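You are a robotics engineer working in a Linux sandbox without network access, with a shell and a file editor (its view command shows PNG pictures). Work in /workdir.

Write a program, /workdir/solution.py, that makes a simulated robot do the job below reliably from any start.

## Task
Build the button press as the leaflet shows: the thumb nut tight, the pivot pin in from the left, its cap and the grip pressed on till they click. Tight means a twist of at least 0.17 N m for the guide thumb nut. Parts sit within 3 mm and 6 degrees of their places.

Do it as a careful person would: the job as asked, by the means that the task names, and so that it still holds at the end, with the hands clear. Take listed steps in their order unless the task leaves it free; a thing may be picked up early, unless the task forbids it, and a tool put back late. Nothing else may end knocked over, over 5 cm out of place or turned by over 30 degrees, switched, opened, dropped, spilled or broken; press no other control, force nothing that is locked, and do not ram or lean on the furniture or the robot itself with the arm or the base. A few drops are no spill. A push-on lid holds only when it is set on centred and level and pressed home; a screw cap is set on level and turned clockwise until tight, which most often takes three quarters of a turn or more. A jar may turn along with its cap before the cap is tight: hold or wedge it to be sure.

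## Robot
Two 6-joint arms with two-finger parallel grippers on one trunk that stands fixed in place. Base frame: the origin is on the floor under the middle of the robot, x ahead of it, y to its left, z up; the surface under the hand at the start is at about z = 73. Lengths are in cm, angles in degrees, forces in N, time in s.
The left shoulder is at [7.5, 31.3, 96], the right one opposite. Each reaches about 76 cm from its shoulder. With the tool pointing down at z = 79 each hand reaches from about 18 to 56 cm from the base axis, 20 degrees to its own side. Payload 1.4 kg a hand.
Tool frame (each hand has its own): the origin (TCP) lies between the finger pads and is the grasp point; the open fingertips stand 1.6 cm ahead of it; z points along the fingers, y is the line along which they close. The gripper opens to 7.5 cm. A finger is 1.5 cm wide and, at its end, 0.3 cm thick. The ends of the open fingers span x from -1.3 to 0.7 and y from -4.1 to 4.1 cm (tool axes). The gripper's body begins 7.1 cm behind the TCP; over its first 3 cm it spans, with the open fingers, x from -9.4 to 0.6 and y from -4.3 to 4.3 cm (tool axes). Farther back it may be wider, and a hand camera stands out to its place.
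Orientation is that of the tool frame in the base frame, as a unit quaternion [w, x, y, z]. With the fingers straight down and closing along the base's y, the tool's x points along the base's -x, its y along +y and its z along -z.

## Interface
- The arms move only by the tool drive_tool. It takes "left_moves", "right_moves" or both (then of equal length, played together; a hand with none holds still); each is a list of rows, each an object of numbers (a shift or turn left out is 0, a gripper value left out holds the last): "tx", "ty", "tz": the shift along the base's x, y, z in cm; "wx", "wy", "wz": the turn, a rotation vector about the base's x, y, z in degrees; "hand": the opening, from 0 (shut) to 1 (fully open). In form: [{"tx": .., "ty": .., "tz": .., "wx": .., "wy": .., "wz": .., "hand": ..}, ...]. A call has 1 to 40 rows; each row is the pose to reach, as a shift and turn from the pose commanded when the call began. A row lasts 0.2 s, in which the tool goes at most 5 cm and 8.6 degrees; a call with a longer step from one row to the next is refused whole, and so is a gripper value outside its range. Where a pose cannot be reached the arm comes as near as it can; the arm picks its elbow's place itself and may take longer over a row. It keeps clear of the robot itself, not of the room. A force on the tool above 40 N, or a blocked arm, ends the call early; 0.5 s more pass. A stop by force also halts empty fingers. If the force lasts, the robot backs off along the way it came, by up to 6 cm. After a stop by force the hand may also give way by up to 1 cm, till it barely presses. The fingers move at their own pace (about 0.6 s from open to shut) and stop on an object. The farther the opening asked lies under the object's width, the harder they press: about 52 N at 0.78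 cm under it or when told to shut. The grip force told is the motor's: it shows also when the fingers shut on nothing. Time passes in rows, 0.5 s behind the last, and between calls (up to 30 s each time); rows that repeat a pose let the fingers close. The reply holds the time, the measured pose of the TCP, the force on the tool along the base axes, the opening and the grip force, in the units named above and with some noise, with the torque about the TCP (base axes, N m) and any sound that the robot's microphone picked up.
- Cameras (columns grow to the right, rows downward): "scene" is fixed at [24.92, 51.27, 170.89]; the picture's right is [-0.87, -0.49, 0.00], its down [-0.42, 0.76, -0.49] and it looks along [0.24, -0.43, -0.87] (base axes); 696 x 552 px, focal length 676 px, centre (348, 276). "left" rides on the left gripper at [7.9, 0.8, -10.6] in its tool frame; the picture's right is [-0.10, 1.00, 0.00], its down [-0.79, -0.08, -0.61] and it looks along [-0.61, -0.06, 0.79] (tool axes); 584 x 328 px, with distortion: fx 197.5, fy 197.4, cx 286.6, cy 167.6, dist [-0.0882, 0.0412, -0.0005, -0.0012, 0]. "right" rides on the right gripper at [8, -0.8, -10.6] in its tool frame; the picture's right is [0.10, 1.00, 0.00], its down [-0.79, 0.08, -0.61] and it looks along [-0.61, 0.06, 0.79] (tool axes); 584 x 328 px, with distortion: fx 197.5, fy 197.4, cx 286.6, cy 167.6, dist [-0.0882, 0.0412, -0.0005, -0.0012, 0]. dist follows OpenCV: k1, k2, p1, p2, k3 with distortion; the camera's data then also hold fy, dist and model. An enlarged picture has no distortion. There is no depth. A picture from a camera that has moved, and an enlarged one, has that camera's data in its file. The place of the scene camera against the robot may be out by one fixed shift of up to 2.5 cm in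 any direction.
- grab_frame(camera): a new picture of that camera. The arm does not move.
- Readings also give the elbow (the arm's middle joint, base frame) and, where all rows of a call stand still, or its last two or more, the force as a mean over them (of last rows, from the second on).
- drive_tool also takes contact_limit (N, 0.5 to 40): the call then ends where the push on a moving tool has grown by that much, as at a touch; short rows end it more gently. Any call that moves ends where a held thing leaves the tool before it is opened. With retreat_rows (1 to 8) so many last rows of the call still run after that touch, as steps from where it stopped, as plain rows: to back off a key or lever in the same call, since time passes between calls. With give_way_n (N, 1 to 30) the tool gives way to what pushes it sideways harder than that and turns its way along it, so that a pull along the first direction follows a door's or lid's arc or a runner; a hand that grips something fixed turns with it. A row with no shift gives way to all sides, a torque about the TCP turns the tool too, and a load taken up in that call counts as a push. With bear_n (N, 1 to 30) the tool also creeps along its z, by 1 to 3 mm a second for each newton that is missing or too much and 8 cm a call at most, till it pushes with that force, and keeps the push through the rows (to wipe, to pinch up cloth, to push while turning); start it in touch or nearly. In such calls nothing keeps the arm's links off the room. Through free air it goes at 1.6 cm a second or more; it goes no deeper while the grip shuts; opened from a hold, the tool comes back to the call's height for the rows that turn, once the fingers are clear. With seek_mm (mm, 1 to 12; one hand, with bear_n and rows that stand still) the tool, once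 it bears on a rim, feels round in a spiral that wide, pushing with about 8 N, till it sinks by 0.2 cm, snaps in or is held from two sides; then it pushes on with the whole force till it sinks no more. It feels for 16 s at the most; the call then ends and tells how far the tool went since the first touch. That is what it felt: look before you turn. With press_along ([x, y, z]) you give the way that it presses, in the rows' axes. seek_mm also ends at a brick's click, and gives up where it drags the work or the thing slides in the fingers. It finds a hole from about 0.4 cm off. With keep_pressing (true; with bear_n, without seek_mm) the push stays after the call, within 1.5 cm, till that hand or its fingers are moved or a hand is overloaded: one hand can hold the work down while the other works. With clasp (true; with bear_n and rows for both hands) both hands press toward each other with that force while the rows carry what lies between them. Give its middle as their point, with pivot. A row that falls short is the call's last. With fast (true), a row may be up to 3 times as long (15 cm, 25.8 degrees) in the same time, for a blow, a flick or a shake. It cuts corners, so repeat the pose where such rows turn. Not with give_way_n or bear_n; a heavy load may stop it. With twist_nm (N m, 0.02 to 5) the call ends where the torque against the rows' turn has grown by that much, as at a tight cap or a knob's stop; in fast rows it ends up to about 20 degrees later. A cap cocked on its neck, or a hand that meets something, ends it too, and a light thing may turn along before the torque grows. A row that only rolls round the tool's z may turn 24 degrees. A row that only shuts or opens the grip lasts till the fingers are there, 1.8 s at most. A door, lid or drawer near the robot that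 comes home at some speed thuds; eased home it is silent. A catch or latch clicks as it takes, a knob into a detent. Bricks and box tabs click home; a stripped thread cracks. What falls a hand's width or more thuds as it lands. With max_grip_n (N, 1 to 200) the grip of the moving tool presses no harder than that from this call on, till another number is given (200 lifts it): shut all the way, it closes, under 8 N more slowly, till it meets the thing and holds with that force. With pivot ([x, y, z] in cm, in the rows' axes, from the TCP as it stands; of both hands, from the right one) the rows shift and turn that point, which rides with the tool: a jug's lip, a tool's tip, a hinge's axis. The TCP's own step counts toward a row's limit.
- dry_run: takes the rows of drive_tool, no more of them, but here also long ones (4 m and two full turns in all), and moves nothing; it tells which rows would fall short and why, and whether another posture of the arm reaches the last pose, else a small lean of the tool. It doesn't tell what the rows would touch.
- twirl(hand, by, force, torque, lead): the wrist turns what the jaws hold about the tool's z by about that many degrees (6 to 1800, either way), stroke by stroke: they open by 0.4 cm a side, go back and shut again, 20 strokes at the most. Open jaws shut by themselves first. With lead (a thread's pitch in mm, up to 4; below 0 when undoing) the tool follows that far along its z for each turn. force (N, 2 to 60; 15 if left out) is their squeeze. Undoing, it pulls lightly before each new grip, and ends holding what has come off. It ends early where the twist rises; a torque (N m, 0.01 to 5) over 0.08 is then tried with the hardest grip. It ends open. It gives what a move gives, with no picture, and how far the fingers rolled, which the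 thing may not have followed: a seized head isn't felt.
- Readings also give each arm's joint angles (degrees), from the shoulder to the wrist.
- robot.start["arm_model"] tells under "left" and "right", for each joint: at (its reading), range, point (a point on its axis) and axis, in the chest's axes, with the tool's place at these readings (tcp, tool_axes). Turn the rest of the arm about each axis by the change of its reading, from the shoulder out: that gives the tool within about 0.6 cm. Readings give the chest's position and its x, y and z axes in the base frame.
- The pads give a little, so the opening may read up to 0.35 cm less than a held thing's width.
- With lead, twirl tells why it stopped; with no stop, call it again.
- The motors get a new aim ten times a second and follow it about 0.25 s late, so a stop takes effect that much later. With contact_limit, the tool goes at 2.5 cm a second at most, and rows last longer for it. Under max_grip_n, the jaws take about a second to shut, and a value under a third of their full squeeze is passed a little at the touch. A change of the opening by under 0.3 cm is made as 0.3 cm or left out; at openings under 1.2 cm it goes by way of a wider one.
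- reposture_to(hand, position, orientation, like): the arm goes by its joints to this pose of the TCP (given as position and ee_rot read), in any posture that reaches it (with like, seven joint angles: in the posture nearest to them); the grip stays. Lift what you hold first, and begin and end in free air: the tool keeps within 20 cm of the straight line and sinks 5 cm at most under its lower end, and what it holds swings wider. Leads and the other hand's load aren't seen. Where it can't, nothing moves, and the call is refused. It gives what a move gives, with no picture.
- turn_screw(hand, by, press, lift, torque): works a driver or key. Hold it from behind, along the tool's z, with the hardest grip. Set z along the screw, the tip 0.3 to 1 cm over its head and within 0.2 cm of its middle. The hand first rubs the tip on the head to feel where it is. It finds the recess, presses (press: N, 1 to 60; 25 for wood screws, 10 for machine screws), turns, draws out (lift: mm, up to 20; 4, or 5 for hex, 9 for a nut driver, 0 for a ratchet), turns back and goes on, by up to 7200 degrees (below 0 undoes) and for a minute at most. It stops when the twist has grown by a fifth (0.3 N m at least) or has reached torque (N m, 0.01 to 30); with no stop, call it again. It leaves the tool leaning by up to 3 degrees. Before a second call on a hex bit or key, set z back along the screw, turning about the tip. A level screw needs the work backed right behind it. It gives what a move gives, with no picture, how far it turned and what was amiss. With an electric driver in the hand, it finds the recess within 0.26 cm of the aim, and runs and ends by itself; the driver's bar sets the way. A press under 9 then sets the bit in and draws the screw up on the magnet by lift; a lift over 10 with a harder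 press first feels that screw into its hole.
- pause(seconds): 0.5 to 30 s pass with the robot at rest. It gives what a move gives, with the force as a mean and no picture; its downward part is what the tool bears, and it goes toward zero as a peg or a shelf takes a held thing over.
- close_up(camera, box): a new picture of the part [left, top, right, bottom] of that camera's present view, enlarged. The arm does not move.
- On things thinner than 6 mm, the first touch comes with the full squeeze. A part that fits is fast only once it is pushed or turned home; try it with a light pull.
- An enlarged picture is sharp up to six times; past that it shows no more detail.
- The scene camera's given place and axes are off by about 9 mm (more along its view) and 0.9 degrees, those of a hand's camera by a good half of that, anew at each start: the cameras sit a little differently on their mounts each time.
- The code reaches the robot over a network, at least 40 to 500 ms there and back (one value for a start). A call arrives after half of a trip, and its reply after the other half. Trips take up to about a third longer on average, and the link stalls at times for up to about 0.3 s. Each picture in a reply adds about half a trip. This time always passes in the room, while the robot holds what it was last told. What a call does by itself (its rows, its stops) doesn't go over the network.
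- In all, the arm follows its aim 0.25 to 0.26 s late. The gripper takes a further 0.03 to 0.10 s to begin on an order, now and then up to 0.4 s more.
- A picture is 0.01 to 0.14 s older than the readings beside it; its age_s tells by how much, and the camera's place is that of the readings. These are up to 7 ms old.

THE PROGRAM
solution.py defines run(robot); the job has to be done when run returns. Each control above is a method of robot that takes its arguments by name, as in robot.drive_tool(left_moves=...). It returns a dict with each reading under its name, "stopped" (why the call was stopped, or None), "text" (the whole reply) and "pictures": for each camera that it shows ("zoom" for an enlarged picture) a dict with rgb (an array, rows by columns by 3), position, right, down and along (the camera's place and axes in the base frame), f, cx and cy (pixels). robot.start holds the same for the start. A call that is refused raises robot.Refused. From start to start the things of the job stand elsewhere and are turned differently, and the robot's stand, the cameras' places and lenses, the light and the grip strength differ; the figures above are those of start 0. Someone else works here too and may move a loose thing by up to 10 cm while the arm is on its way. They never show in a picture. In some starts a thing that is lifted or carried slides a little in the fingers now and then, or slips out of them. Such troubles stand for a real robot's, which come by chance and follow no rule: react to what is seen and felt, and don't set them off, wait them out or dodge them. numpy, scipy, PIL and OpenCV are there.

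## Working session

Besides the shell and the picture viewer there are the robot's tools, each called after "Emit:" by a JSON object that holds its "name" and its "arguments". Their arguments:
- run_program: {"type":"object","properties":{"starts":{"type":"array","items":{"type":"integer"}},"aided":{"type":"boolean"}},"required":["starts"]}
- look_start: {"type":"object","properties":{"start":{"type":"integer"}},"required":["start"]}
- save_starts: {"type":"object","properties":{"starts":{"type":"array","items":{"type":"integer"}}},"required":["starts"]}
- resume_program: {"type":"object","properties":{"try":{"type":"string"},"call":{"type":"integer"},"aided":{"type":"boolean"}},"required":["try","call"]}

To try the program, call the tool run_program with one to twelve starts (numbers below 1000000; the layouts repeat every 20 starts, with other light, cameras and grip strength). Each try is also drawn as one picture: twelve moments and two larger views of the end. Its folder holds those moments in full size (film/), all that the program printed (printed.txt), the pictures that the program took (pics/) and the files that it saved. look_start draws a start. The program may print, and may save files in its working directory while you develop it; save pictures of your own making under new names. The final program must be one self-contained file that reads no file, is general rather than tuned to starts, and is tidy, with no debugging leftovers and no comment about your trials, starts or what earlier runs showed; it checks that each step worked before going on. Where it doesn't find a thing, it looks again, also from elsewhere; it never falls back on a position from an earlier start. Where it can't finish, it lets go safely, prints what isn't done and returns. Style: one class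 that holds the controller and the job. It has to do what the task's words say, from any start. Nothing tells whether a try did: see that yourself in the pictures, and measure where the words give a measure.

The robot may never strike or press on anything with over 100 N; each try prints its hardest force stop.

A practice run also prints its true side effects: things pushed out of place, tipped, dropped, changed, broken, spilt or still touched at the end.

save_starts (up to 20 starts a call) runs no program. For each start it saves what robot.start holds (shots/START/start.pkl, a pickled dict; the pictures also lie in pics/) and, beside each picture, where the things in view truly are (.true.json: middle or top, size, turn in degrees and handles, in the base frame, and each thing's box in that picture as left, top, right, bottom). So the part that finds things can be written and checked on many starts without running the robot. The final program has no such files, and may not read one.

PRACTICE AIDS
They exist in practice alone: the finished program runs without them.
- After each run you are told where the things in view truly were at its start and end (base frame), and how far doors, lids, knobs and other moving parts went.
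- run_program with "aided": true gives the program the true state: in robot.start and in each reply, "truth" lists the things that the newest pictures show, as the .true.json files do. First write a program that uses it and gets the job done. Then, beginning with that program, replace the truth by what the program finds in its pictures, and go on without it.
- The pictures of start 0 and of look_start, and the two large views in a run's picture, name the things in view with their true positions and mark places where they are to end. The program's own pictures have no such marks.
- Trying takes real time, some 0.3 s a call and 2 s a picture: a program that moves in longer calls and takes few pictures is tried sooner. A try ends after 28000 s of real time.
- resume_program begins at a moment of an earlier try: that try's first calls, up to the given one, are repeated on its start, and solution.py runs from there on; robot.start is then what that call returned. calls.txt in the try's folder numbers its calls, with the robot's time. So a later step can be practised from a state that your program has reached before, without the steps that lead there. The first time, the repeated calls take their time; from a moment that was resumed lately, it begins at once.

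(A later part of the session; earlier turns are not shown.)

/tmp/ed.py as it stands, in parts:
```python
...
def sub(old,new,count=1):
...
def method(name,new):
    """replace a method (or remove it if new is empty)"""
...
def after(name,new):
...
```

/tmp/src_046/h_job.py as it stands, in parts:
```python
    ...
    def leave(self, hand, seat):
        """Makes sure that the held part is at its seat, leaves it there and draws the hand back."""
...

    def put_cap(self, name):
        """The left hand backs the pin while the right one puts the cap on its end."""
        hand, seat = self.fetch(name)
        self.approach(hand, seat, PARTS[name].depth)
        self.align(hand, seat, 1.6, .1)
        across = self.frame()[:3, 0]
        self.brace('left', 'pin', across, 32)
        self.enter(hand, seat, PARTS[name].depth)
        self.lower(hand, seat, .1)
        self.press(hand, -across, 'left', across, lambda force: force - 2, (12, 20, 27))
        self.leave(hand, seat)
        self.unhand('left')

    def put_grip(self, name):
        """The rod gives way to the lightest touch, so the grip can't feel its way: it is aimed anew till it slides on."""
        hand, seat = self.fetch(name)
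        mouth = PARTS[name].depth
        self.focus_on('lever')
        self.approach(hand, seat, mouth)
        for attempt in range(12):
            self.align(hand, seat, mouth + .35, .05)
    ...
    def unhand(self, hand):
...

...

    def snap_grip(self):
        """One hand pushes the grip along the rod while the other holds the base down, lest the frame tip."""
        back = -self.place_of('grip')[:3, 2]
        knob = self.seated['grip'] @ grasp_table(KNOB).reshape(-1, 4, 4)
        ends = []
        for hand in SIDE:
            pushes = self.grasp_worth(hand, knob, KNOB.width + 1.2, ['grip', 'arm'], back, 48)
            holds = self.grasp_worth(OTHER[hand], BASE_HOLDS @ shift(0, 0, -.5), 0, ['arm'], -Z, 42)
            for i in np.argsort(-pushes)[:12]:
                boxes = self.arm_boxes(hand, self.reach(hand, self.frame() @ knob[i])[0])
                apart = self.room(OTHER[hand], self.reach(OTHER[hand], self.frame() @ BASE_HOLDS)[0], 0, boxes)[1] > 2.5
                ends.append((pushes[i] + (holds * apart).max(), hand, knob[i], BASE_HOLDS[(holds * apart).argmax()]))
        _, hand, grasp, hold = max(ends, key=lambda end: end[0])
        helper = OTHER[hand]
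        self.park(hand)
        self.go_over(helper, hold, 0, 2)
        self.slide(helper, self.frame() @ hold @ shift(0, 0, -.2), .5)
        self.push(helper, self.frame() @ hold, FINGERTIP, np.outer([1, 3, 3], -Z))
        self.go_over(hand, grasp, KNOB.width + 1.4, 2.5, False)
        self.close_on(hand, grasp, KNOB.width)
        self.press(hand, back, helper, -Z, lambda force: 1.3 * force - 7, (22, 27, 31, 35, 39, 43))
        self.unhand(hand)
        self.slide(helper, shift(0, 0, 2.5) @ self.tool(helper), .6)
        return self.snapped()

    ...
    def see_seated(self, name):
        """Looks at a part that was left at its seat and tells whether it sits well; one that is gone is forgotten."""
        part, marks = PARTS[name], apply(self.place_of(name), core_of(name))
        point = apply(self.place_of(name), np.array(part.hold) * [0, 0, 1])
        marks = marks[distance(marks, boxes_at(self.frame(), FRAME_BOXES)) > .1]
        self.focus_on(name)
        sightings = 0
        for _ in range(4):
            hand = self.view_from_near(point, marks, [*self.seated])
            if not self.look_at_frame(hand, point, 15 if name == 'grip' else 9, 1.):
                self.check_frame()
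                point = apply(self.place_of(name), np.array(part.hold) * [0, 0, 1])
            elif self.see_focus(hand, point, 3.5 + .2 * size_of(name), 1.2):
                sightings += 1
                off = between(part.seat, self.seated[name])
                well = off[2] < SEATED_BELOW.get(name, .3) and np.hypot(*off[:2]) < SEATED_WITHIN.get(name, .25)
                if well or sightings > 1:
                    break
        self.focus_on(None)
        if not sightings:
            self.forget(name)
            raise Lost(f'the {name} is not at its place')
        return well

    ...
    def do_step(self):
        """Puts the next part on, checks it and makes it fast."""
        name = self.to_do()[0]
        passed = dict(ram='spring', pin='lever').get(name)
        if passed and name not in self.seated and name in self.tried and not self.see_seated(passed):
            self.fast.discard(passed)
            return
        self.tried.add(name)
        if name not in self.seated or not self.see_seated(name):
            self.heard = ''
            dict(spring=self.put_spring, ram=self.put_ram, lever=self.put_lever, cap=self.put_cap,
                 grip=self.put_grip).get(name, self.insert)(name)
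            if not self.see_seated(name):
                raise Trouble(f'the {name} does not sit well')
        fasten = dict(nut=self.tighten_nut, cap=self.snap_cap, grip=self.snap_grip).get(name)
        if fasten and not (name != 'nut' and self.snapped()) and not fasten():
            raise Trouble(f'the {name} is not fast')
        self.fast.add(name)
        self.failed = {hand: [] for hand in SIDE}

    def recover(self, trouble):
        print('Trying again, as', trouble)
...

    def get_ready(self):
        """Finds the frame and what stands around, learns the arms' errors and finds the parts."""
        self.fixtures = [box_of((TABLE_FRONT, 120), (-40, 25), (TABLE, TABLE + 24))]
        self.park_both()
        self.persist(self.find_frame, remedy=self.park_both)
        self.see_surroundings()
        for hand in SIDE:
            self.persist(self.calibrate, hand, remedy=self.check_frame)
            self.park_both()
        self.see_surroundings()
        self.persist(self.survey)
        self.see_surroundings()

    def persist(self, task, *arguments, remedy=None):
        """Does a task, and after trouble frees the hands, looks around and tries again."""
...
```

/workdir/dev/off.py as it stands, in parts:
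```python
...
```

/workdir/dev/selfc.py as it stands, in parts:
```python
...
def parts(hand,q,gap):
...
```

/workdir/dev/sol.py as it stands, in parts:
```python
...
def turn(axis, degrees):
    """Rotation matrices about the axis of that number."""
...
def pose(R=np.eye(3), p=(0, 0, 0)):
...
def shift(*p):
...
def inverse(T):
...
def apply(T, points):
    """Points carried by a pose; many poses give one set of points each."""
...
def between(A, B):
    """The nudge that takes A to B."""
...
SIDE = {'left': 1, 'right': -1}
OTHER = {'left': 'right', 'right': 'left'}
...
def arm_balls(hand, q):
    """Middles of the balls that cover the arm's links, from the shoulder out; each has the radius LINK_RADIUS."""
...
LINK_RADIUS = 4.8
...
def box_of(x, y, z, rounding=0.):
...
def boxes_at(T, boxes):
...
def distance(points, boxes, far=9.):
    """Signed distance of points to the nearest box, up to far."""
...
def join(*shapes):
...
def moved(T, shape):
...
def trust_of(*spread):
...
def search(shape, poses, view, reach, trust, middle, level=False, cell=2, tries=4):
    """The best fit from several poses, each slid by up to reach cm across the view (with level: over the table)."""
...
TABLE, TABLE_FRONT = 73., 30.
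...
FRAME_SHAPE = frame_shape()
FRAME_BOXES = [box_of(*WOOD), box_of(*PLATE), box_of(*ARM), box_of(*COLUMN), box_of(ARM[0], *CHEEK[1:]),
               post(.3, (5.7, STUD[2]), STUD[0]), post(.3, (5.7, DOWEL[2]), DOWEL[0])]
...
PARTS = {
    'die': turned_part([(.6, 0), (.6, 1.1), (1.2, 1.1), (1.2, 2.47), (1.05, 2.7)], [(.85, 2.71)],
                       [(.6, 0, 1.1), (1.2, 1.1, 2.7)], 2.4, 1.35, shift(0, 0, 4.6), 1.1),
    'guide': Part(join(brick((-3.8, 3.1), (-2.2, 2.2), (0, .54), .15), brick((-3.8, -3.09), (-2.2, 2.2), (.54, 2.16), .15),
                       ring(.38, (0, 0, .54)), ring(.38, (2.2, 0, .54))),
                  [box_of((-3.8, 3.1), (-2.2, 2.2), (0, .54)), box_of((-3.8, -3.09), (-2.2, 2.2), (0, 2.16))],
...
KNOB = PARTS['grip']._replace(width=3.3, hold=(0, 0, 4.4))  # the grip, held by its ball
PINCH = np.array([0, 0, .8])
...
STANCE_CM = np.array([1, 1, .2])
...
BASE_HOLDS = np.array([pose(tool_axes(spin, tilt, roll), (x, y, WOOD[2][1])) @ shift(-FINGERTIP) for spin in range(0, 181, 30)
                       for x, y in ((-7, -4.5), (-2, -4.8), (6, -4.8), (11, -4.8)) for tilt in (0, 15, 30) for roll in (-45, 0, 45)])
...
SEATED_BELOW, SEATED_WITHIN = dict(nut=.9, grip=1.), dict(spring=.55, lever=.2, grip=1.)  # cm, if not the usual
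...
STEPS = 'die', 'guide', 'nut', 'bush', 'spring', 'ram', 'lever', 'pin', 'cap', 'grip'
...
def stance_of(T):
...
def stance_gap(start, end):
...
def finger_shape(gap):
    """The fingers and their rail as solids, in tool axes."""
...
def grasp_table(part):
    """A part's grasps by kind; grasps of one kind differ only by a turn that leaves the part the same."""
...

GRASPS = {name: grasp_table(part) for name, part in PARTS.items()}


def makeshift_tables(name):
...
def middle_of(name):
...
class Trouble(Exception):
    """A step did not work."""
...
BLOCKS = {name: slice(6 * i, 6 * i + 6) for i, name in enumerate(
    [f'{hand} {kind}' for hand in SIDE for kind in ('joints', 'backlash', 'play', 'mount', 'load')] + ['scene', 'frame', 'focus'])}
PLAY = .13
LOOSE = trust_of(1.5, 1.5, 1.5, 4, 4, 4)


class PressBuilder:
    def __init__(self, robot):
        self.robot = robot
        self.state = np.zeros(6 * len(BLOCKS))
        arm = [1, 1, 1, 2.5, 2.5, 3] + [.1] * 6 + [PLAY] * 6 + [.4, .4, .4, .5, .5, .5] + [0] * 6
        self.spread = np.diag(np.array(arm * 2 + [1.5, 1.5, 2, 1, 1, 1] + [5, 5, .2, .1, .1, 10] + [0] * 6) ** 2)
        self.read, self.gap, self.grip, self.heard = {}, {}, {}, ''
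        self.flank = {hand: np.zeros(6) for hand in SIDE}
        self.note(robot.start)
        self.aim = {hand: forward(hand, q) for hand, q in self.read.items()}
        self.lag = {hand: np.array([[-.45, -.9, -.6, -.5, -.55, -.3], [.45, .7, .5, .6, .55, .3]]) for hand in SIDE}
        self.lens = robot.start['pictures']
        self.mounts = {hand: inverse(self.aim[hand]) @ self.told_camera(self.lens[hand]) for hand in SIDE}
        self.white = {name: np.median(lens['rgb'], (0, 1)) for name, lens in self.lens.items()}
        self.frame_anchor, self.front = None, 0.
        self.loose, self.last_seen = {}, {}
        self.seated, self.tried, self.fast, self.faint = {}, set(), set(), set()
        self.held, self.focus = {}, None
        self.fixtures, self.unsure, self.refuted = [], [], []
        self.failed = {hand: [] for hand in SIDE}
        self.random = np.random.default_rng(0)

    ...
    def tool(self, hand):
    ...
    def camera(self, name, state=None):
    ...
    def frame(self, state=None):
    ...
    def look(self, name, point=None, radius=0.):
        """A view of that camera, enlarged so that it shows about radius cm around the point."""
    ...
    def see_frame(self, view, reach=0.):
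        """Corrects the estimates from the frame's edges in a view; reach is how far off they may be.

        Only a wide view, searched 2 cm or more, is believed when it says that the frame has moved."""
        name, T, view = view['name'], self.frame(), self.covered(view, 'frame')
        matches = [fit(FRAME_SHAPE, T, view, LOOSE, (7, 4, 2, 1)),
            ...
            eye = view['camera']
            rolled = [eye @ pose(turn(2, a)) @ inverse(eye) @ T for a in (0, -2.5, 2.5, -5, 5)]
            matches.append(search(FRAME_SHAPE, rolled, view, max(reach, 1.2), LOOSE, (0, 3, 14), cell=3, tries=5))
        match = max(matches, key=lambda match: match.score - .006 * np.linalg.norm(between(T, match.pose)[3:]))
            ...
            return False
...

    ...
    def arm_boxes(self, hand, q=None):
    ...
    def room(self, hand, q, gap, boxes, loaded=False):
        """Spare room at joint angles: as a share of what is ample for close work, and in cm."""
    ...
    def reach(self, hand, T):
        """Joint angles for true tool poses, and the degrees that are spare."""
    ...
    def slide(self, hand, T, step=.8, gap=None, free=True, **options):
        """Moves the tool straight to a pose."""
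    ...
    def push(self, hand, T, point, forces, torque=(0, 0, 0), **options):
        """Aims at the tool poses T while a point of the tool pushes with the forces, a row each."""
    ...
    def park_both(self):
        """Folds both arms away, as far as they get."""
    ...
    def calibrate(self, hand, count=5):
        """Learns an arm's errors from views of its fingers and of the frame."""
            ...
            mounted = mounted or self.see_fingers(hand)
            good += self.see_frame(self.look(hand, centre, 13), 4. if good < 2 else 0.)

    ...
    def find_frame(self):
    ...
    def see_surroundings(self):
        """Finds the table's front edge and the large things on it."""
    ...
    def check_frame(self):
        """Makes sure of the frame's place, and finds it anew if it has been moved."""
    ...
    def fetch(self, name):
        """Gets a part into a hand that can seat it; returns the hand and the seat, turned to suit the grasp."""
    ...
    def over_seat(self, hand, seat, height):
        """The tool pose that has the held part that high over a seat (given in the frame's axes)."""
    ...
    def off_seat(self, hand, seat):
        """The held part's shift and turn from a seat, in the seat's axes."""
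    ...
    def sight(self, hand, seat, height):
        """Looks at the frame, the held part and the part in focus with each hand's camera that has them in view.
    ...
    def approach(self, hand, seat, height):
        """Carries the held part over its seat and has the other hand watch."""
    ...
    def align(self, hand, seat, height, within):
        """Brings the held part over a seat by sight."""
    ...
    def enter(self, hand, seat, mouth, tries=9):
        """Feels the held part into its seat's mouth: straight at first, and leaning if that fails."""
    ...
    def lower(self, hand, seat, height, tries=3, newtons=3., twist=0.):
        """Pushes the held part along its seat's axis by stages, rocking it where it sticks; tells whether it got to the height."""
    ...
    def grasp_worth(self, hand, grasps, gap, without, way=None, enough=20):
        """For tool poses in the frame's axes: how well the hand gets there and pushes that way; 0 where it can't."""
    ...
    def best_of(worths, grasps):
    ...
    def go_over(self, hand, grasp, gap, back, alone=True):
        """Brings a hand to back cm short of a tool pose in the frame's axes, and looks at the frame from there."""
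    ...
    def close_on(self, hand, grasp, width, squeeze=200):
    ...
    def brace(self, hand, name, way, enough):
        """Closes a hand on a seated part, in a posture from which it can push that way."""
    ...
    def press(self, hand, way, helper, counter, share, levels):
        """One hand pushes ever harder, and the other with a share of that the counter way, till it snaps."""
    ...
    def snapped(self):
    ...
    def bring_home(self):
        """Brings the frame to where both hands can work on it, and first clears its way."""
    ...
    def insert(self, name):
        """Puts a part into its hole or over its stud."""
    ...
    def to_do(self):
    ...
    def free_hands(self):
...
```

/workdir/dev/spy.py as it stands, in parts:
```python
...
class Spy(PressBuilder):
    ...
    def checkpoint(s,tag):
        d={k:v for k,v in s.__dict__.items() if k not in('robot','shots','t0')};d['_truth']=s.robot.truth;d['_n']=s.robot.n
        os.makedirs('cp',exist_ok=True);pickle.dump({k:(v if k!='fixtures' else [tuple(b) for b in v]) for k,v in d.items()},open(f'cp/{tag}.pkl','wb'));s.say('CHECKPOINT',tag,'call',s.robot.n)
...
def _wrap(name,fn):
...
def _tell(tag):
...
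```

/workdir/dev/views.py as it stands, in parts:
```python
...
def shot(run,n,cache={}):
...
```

View /tmp/a.png

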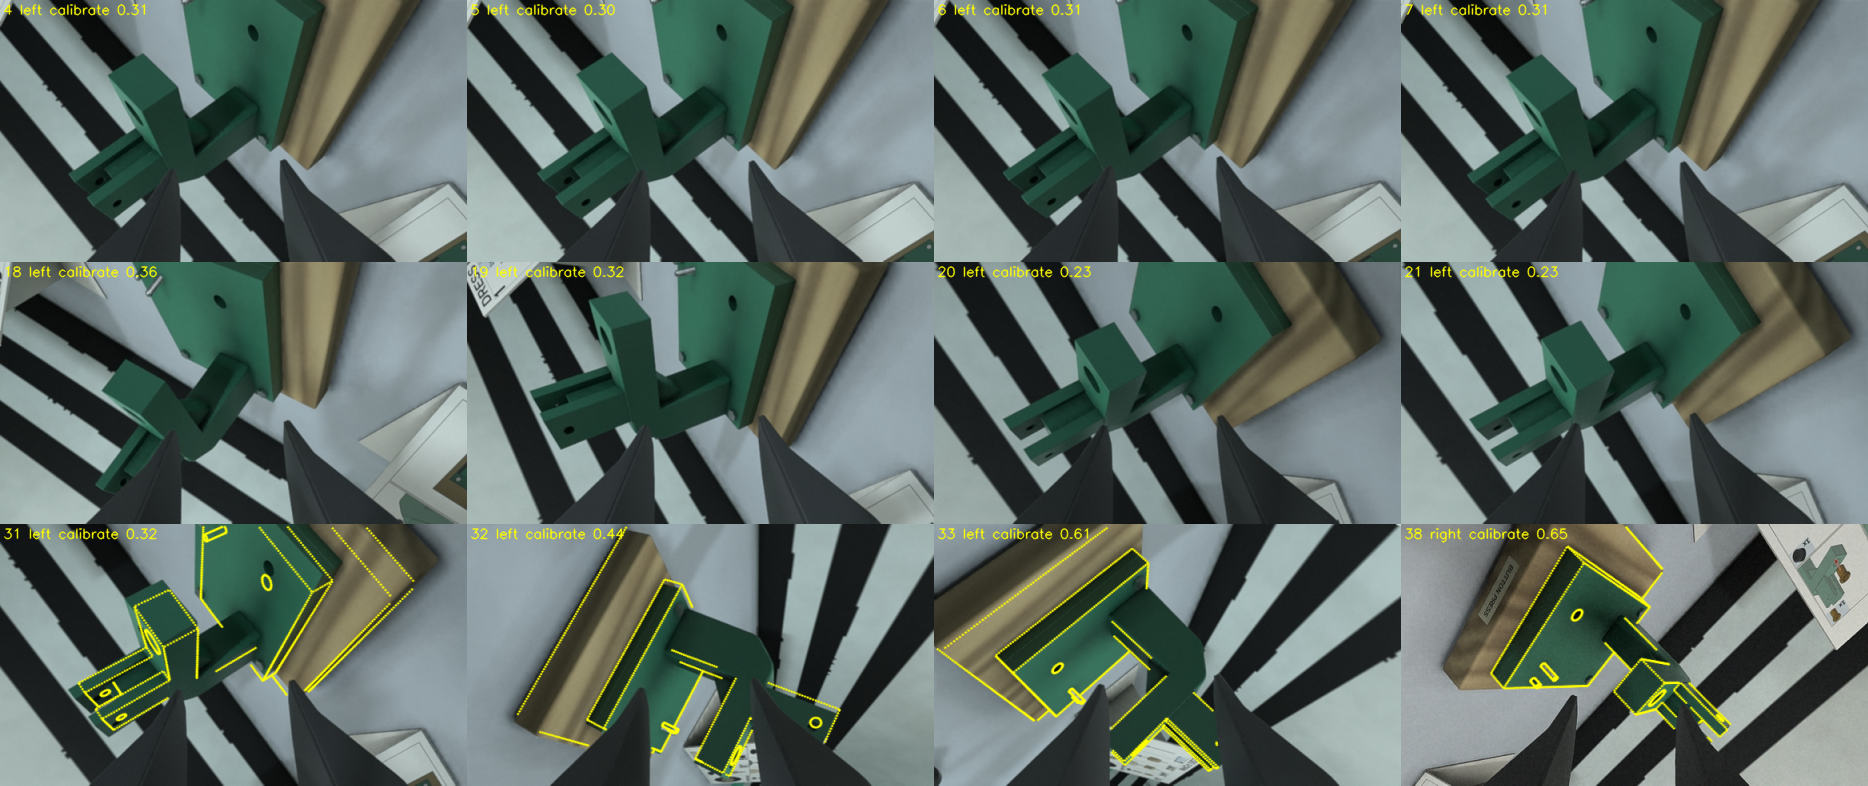

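```bash
cd /workdir/dev; export OMP_NUM_THREADS=1 OPENBLAS_NUM_THREADS=1; cat > /tmp/q2.py <<'E'
import sys;sys.path.insert(0,'/workdir/dev')
from views import *
for n in (4,18,19,20,26,31,32):
    v,r=shot('046_start93',n);T=r['frame'];eye=v['camera']
    v['cover']=moved(eye@inverse(r['mounts']['left']),finger_shape(5.))
    out=[]
    for ds in ((0,),(0,-3,3),(0,-2.5,2.5,-5,5)):
        t=time.time()
        G=[eye@pose(turn(2,a),d*Z)@inverse(eye)@T for a in (0,-2.5,2.5,-5,5) for d in ds]
        m=search(FRAME_SHAPE,G,v,5,LOOSE,(0,3,14),cell=3,tries=5)
        out.append((round(m.score,2),between(T,m.pose).round(1).tolist(),round(time.time()-t,1)))
    print(n,*out)
E
python /tmp/q2.py
```

```text
4 (0.28, [2.7, -0.9, 3.1, 1.2, -2.6, -0.5], 0.3) (0.66, [2.7, -3.6, 3.2, 1.8, -4.0, -0.0], 0.4) (0.66, [2.7, -3.6, 3.2, 1.8, -4.0, -0.0], 0.4)
18 (0.32, [2.7, -1.8, 3.8, -1.9, -3.9, -2.5], 0.3) (0.58, [3.0, -3.3, 3.5, 1.8, -4.6, 0.2], 0.3) (0.58, [3.0, -3.3, 3.5, 1.8, -4.6, 0.3], 0.5)
19 (0.31, [3.2, -2.6, 2.5, 1.3, -5.3, -0.6], 0.3) (0.64, [2.4, -3.1, 3.0, 2.2, -3.2, 0.1], 0.4) (0.64, [2.4, -3.1, 3.0, 2.2, -3.2, 0.1], 0.5)
20 (0.24, [2.8, 0.8, 3.2, 3.7, -4.5, 1.2], 0.3) (0.5, [2.8, -3.5, 3.1, 1.4, -4.5, -0.3], 0.3) (0.6, [2.8, -3.8, 3.2, 1.4, -4.7, -0.1], 0.4)
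26 (0.2, [2.7, -0.5, 2.0, 0.3, -4.3, 0.6], 0.3) (0.62, [2.7, -3.5, 3.1, 1.4, -4.7, 0.2], 0.3) (0.62, [2.7, -3.5, 3.1, 1.4, -4.7, 0.2], 0.4)
31 (0.26, [2.7, 1.0, 3.3, 3.2, -4.2, 0.7], 0.3) (0.68, [2.7, -3.4, 3.2, 1.6, -4.2, 0.0], 0.3) (0.68, [2.7, -3.4, 3.2, 1.6, -4.2, 0.0], 0.5)
32 (0.63, [2.5, -3.8, 3.0, 1.7, -3.8, 0.1], 0.3) (0.63, [2.5, -3.8, 3.0, 1.7, -3.8, 0.2], 0.4) (0.43, [2.6, -3.7, 2.9, 1.8, -3.8, -0.9], 0.5)
```

```bash
cd /workdir; cat dev/ed.py; cat dev/full.py; cat build.py; cat res.sh; cat > /tmp/e1.py <<'E'
import sys;sys.path.insert(0,'/workdir/dev')
from ed import *
sub('''LOOSE = trust_of(1.5, 1.5, 1.5, 4, 4, 4)
''','''ARM_DOUBT = [1, 1, 1, 2.5, 2.5, 3] + [.1] * 6 + [PLAY] * 6 + [.4, .4, .4, .5, .5, .5] + [0] * 6
FIRST_DOUBT = np.array(ARM_DOUBT * 2 + [1.5, 1.5, 2, 1, 1, 1] + [5, 5, .2, .1, .1, 10] + [0] * 6)
LOOSE = trust_of(1.5, 1.5, 1.5, 4, 4, 4)
''')
sub('''        self.state = np.zeros(6 * len(BLOCKS))
        arm = [1, 1, 1, 2.5, 2.5, 3] + [.1] * 6 + [PLAY] * 6 + [.4, .4, .4, .5, .5, .5] + [0] * 6
        self.spread = np.diag(np.array(arm * 2 + [1.5, 1.5, 2, 1, 1, 1] + [5, 5, .2, .1, .1, 10] + [0] * 6) ** 2)
''','''        self.state, self.spread = 0 * FIRST_DOUBT, np.diag(FIRST_DOUBT ** 2)
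''')
sub('''            rolled = [eye @ pose(turn(2, a)) @ inverse(eye) @ T for a in (0, -2.5, 2.5, -5, 5)]
''','''            rolled = [eye @ pose(turn(2, a), 2.3 * step * Z) @ inverse(eye) @ T
                      for a in (0, -2.5, 2.5, -5, 5) for step in np.arange(-(reach // 2), reach // 2 + 1)]
''')
sub("self.look(hand, centre, 13), 4. if good < 2 else 0.)","self.look(hand, centre, 13), 5. if good < 2 else 0.)")
method('get_ready','''    def take_bearings(self):
        """Finds the frame and learns the arms' errors from it, which is void if it is moved meanwhile."""
        self.state, self.spread, self.frame_anchor = 0 * FIRST_DOUBT, np.diag(FIRST_DOUBT ** 2), None
        self.find_frame()
        self.see_surroundings()
        before = inverse(self.camera('scene')) @ self.frame()
        for hand in sorted(SIDE, key=lambda hand: -SIDE[hand] * self.frame()[1, 3]):
            self.calibrate(hand)
            self.park_both()
        self.check_frame()
        if np.linalg.norm(between(self.camera('scene') @ before, self.frame())[[0, 1, 5]] * STANCE_CM) > 1.5:
            raise Trouble('the frame has been moved')

    def get_ready(self):
        """Finds the frame, what stands around and the parts."""
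        self.fixtures = [box_of((TABLE_FRONT, 120), (-40, 25), (TABLE, TABLE + 24))]
        self.park_both()
        self.persist(self.take_bearings, remedy=self.park_both)
        self.see_surroundings()
        self.persist(self.survey)
        self.see_surroundings()
''')
method('put_cap','''    def put_cap(self, name):
        """The left hand keeps the pin's head against the fork while the right one puts the cap on its end."""
        hand, seat = self.fetch(name)
        self.approach(hand, seat, PARTS[name].depth)
        self.align(hand, seat, 1.7, .1)
        across = self.frame()[:3, 0]
        self.brace('left', 'pin', across, 32)
        for _ in range(3):
            self.push('left', shift(.3 * across) @ self.tool('left'), PINCH, np.outer([2, 3.5, 3.5], across))
            backed = self.tool('left')
            self.enter(hand, seat, PARTS[name].depth)
            self.lower(hand, seat, .1)
            self.press(hand, -across, 'left', across, lambda force: force - 2, (12, 20, 27))
            self.sight(hand, seat, 0)
            if self.snapped() or (backed - self.tool('left'))[:3, 3] @ across + self.off_seat(hand, seat)[2] < .5:
                self.leave(hand, seat)
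                return self.unhand('left')
            self.slide(hand, self.over_seat(hand, seat, 2), .4, free=False)
        raise Trouble('the cap does not go on the pin')
''')
sub('''                boxes = self.arm_boxes(hand, self.reach(hand, self.frame() @ knob[i])[0])
                apart = self.room(OTHER[hand], self.reach(OTHER[hand], self.frame() @ BASE_HOLDS)[0], 0, boxes)[1] > 2.5
                ends.append((pushes[i] + (holds * apart).max(), hand, knob[i], BASE_HOLDS[(holds * apart).argmax()]))
''','''                boxes = self.arm_boxes(hand, self.reach(hand, self.frame() @ knob[i])[0])
                to_links = distance(arm_balls(OTHER[hand], qs), boxes).min(1) - LINK_RADIUS
                worth = holds * np.clip(np.minimum(self.room(OTHER[hand], qs, 0, boxes)[1], to_links) / 3, 0, 1)
                ends.append((pushes[i] + worth.max(), hand, knob[i], BASE_HOLDS[worth.argmax()]))
''')
sub('''            for i in np.argsort(-pushes)[:12]:
''','''            qs = self.reach(OTHER[hand], self.frame() @ BASE_HOLDS)[0]
            for i in np.argsort(-pushes)[:20]:
''')
sub("lambda force: 1.3 * force - 7,","lambda force: np.minimum(1.3 * force - 7, 29),")
sub("knob = self.seated['grip'] @ grasp_table(KNOB).reshape(-1, 4, 4)","knob = self.seated['grip'] @ KNOB_GRASPS")
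sub('''GRASPS = {name: grasp_table(part) for name, part in PARTS.items()}
''','''GRASPS = {name: grasp_table(part) for name, part in PARTS.items()}
KNOB_GRASPS = grasp_table(KNOB).reshape(-1, 4, 4)
''')
after('snap_grip','''    def centre_lever(self):
        """The lever has play in the fork; fingers that close on its ball from both sides set it straight."""
        grasps = PARTS['grip'].seat @ KNOB_GRASPS
        grasps, aside = grasps[np.abs(grasps[:, 0, 1]) > .99], 0.
        for attempt in range(5):
            self.see_seated('grip')
            off = apply(self.seated['grip'], middle_of('grip'))[0]
            if abs(off) < .14 + .03 * attempt:
                return
            aside -= off * .8 * (attempt > 0)
            worths = {hand: self.grasp_worth(hand, grasps, KNOB.width + 2.2, ['grip', 'arm']) for hand in SIDE}
            hand, grasp = self.best_of(worths, shift(aside * X) @ grasps)
            self.go_over(hand, grasp, KNOB.width + 2.2, 2.5)
            self.close_on(hand, grasp, KNOB.width, 15)
            self.unhand(hand)
        raise Trouble('the lever does not stay straight')
''')
sub('''            raise Trouble(f'the {name} is not fast')
''','''            raise Trouble(f'the {name} is not fast')
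        if name == 'grip':
            self.centre_lever()
            self.fast.discard('die')  # it only stands in its hole, so the snap may have jolted it
''')
sub("marks = marks[distance(marks, boxes_at(self.frame(), FRAME_BOXES)) > .1]","marks = np.r_[[point], marks[distance(marks, boxes_at(self.frame(), FRAME_BOXES)) > .1]]")
sub("well = off[2] < SEATED_BELOW.get(name, .3) and","well = -.6 < off[2] < SEATED_BELOW.get(name, .3) and")
E
python /tmp/e1.py; grep -n "def build" -A28 src/h_job.py
```

```text
import re,glob
def sub(old,new,count=1):
    hits=[f for f in sorted(glob.glob('/workdir/src/*.py')) if old in open(f).read()]
    assert len(hits)>=1,('not found',old[:80])
    n=sum(open(f).read().count(old) for f in hits)
    assert count is None or n==count,('count',n,old[:80])
    for f in hits:
        t=open(f).read();open(f,'w').write(t.replace(old,new))
def method(name,new):
    """replace a method (or remove it if new is empty)"""
    for f in sorted(glob.glob('/workdir/src/*.py')):
        t=open(f).read();m=re.search(r'^(    @staticmethod\n)?    def '+name+r'\(.*?(?=^    (?:def |@|# -----)|^def |^class |\Z)',t,re.S|re.M)
        if m:
            tail=m.group(0)[len(m.group(0).rstrip('\n')):]
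            open(f,'w').write(t[:m.start()]+(new.strip('\n')+tail if new else '')+t[m.end():]);return
    raise AssertionError(name)
def after(name,new):
    for f in sorted(glob.glob('/workdir/src/*.py')):
        t=open(f).read();m=re.search(r'^    def '+name+r'\(.*?(?=^    (?:def |@|# -----)|^def |^class |\Z)',t,re.S|re.M)
        if m:
            body=m.group(0).rstrip('\n');tail=m.group(0)[len(body):]
            open(f,'w').write(t[:m.start()]+body+'\n\n'+new.strip('\n')+tail+t[m.end():]);return
    raise AssertionError(name)
def run(robot):
    cv2.setNumThreads(1);s=Spy(robot);guarded(s,s.build)
#!/usr/bin/env python3
"""build.py [tail.py]: src/*.py -> dev/sol.py and solution.py (with the dev tail if given)"""
import sys,glob
code=''.join(open(f).read() for f in sorted(glob.glob('/workdir/src/*.py')))
open('/workdir/dev/sol.py','w').write(code)
if len(sys.argv)>1: code+='\n\n'+open('/workdir/dev/spy.py').read()+'\n'+open(sys.argv[1]).read()
open('/workdir/solution.py','w').write(code)
#!/bin/bash
# res.sh RUN TAG : build a resume solution
cd /workdir; s=${1##*start}; (cat dev/res.py; echo "RESUME={$s:'/workdir/runs/$1/cp/$2.pkl'}"; [ -n "$3" ] && cat $3) > /tmp/tail.py; python build.py /tmp/tail.py; grep "CHECKPOINT $2 " runs/$1/log.txt
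327:    def build(self):
328-        try:
329-            if not self.loose:
330-                self.get_ready()
331-            stance = stance_of(self.frame()) + 99 * (not self.seated)
332-            for _ in range(2 * len(STEPS)):
333-                if not self.to_do():
334-                    break
335-                self.persist(self.survey)
336-                if np.linalg.norm(stance_gap(stance, stance_of(self.frame())) * STANCE_CM) > 5 and 'lever' not in self.seated:
337-                    with suppress(Trouble):
338-                        self.bring_home()
339-                    stance = stance_of(self.frame())
340-                self.persist(self.do_step)
341-        except Trouble as trouble:
342-            print('Stopped, as', trouble)
343-            with suppress(Trouble):
344-                self.free_hands()
345-        print('Not done: ' + ', '.join(self.to_do()) if self.to_do() else 'The press is built.')
346-        self.park_both()
347-
348-
349-def run(robot):
350-    PressBuilder(robot).build()
```

```bash
cd /workdir; cat > /tmp/e2.py <<'E'
import sys;sys.path.insert(0,'/workdir/dev')
from ed import *
method('build','''    def assemble(self):
        """Does the steps in their order; the frame is brought home first, and again if someone moves it."""
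        stance = np.zeros(3)
        for _ in range(2 * len(STEPS)):
            if not self.to_do():
                break
            self.persist(self.survey)
            if np.linalg.norm(stance_gap(stance, stance_of(self.frame())) * STANCE_CM) > 5 and 'lever' not in self.seated:
                with suppress(Trouble):
                    self.bring_home()
                stance = stance_of(self.frame())
            self.persist(self.do_step)

    def build(self):
        try:
            self.get_ready()
            self.assemble()
        except Trouble as trouble:
            print('Stopped, as', trouble)
            with suppress(Trouble):
                self.free_hands()
        print('Not done: ' + ', '.join(self.to_do()) if self.to_do() else 'The press is built.')
        self.park_both()
''')
E
python /tmp/e2.py; cat >> dev/spy.py <<'E'
_ready,_home=Spy.get_ready,Spy.bring_home
Spy.get_ready=lambda s: None if s.loose else _ready(s)
def _home2(s):
    if s.seated and not getattr(s,'homed',False): s.homed=True;return
    s.homed=True;return _home(s)
Spy.bring_home=_home2
_wrap('centre_lever',_tell('centre_lever'));_wrap('take_bearings',_tell('take_bearings'))
E
sed -i "s/for k,v in s.__dict__.items() if k not in('robot','shots','t0')/for k,v in s.__dict__.items() if k not in('robot','shots','t0','homed')/" dev/spy.py; cat dev/res.py; ./res.sh 046_start89 pin
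```

```text
def run(robot):
    import re,glob
    cv2.setNumThreads(1)
    start=re.search(r'start(\d+)',os.getcwd()).group(1)
    s=resumed(robot,RESUME[int(start)]);guarded(s,s.build)
[#1049 t=1741 real=2091 cpu=226] CHECKPOINT pin call 1049
```

```bash
cd /workdir; python build.py dev/full.py; python -c "import ast;ast.parse(open('solution.py').read())"; cp -r src /tmp/src_047
```

```text
(no output)
```

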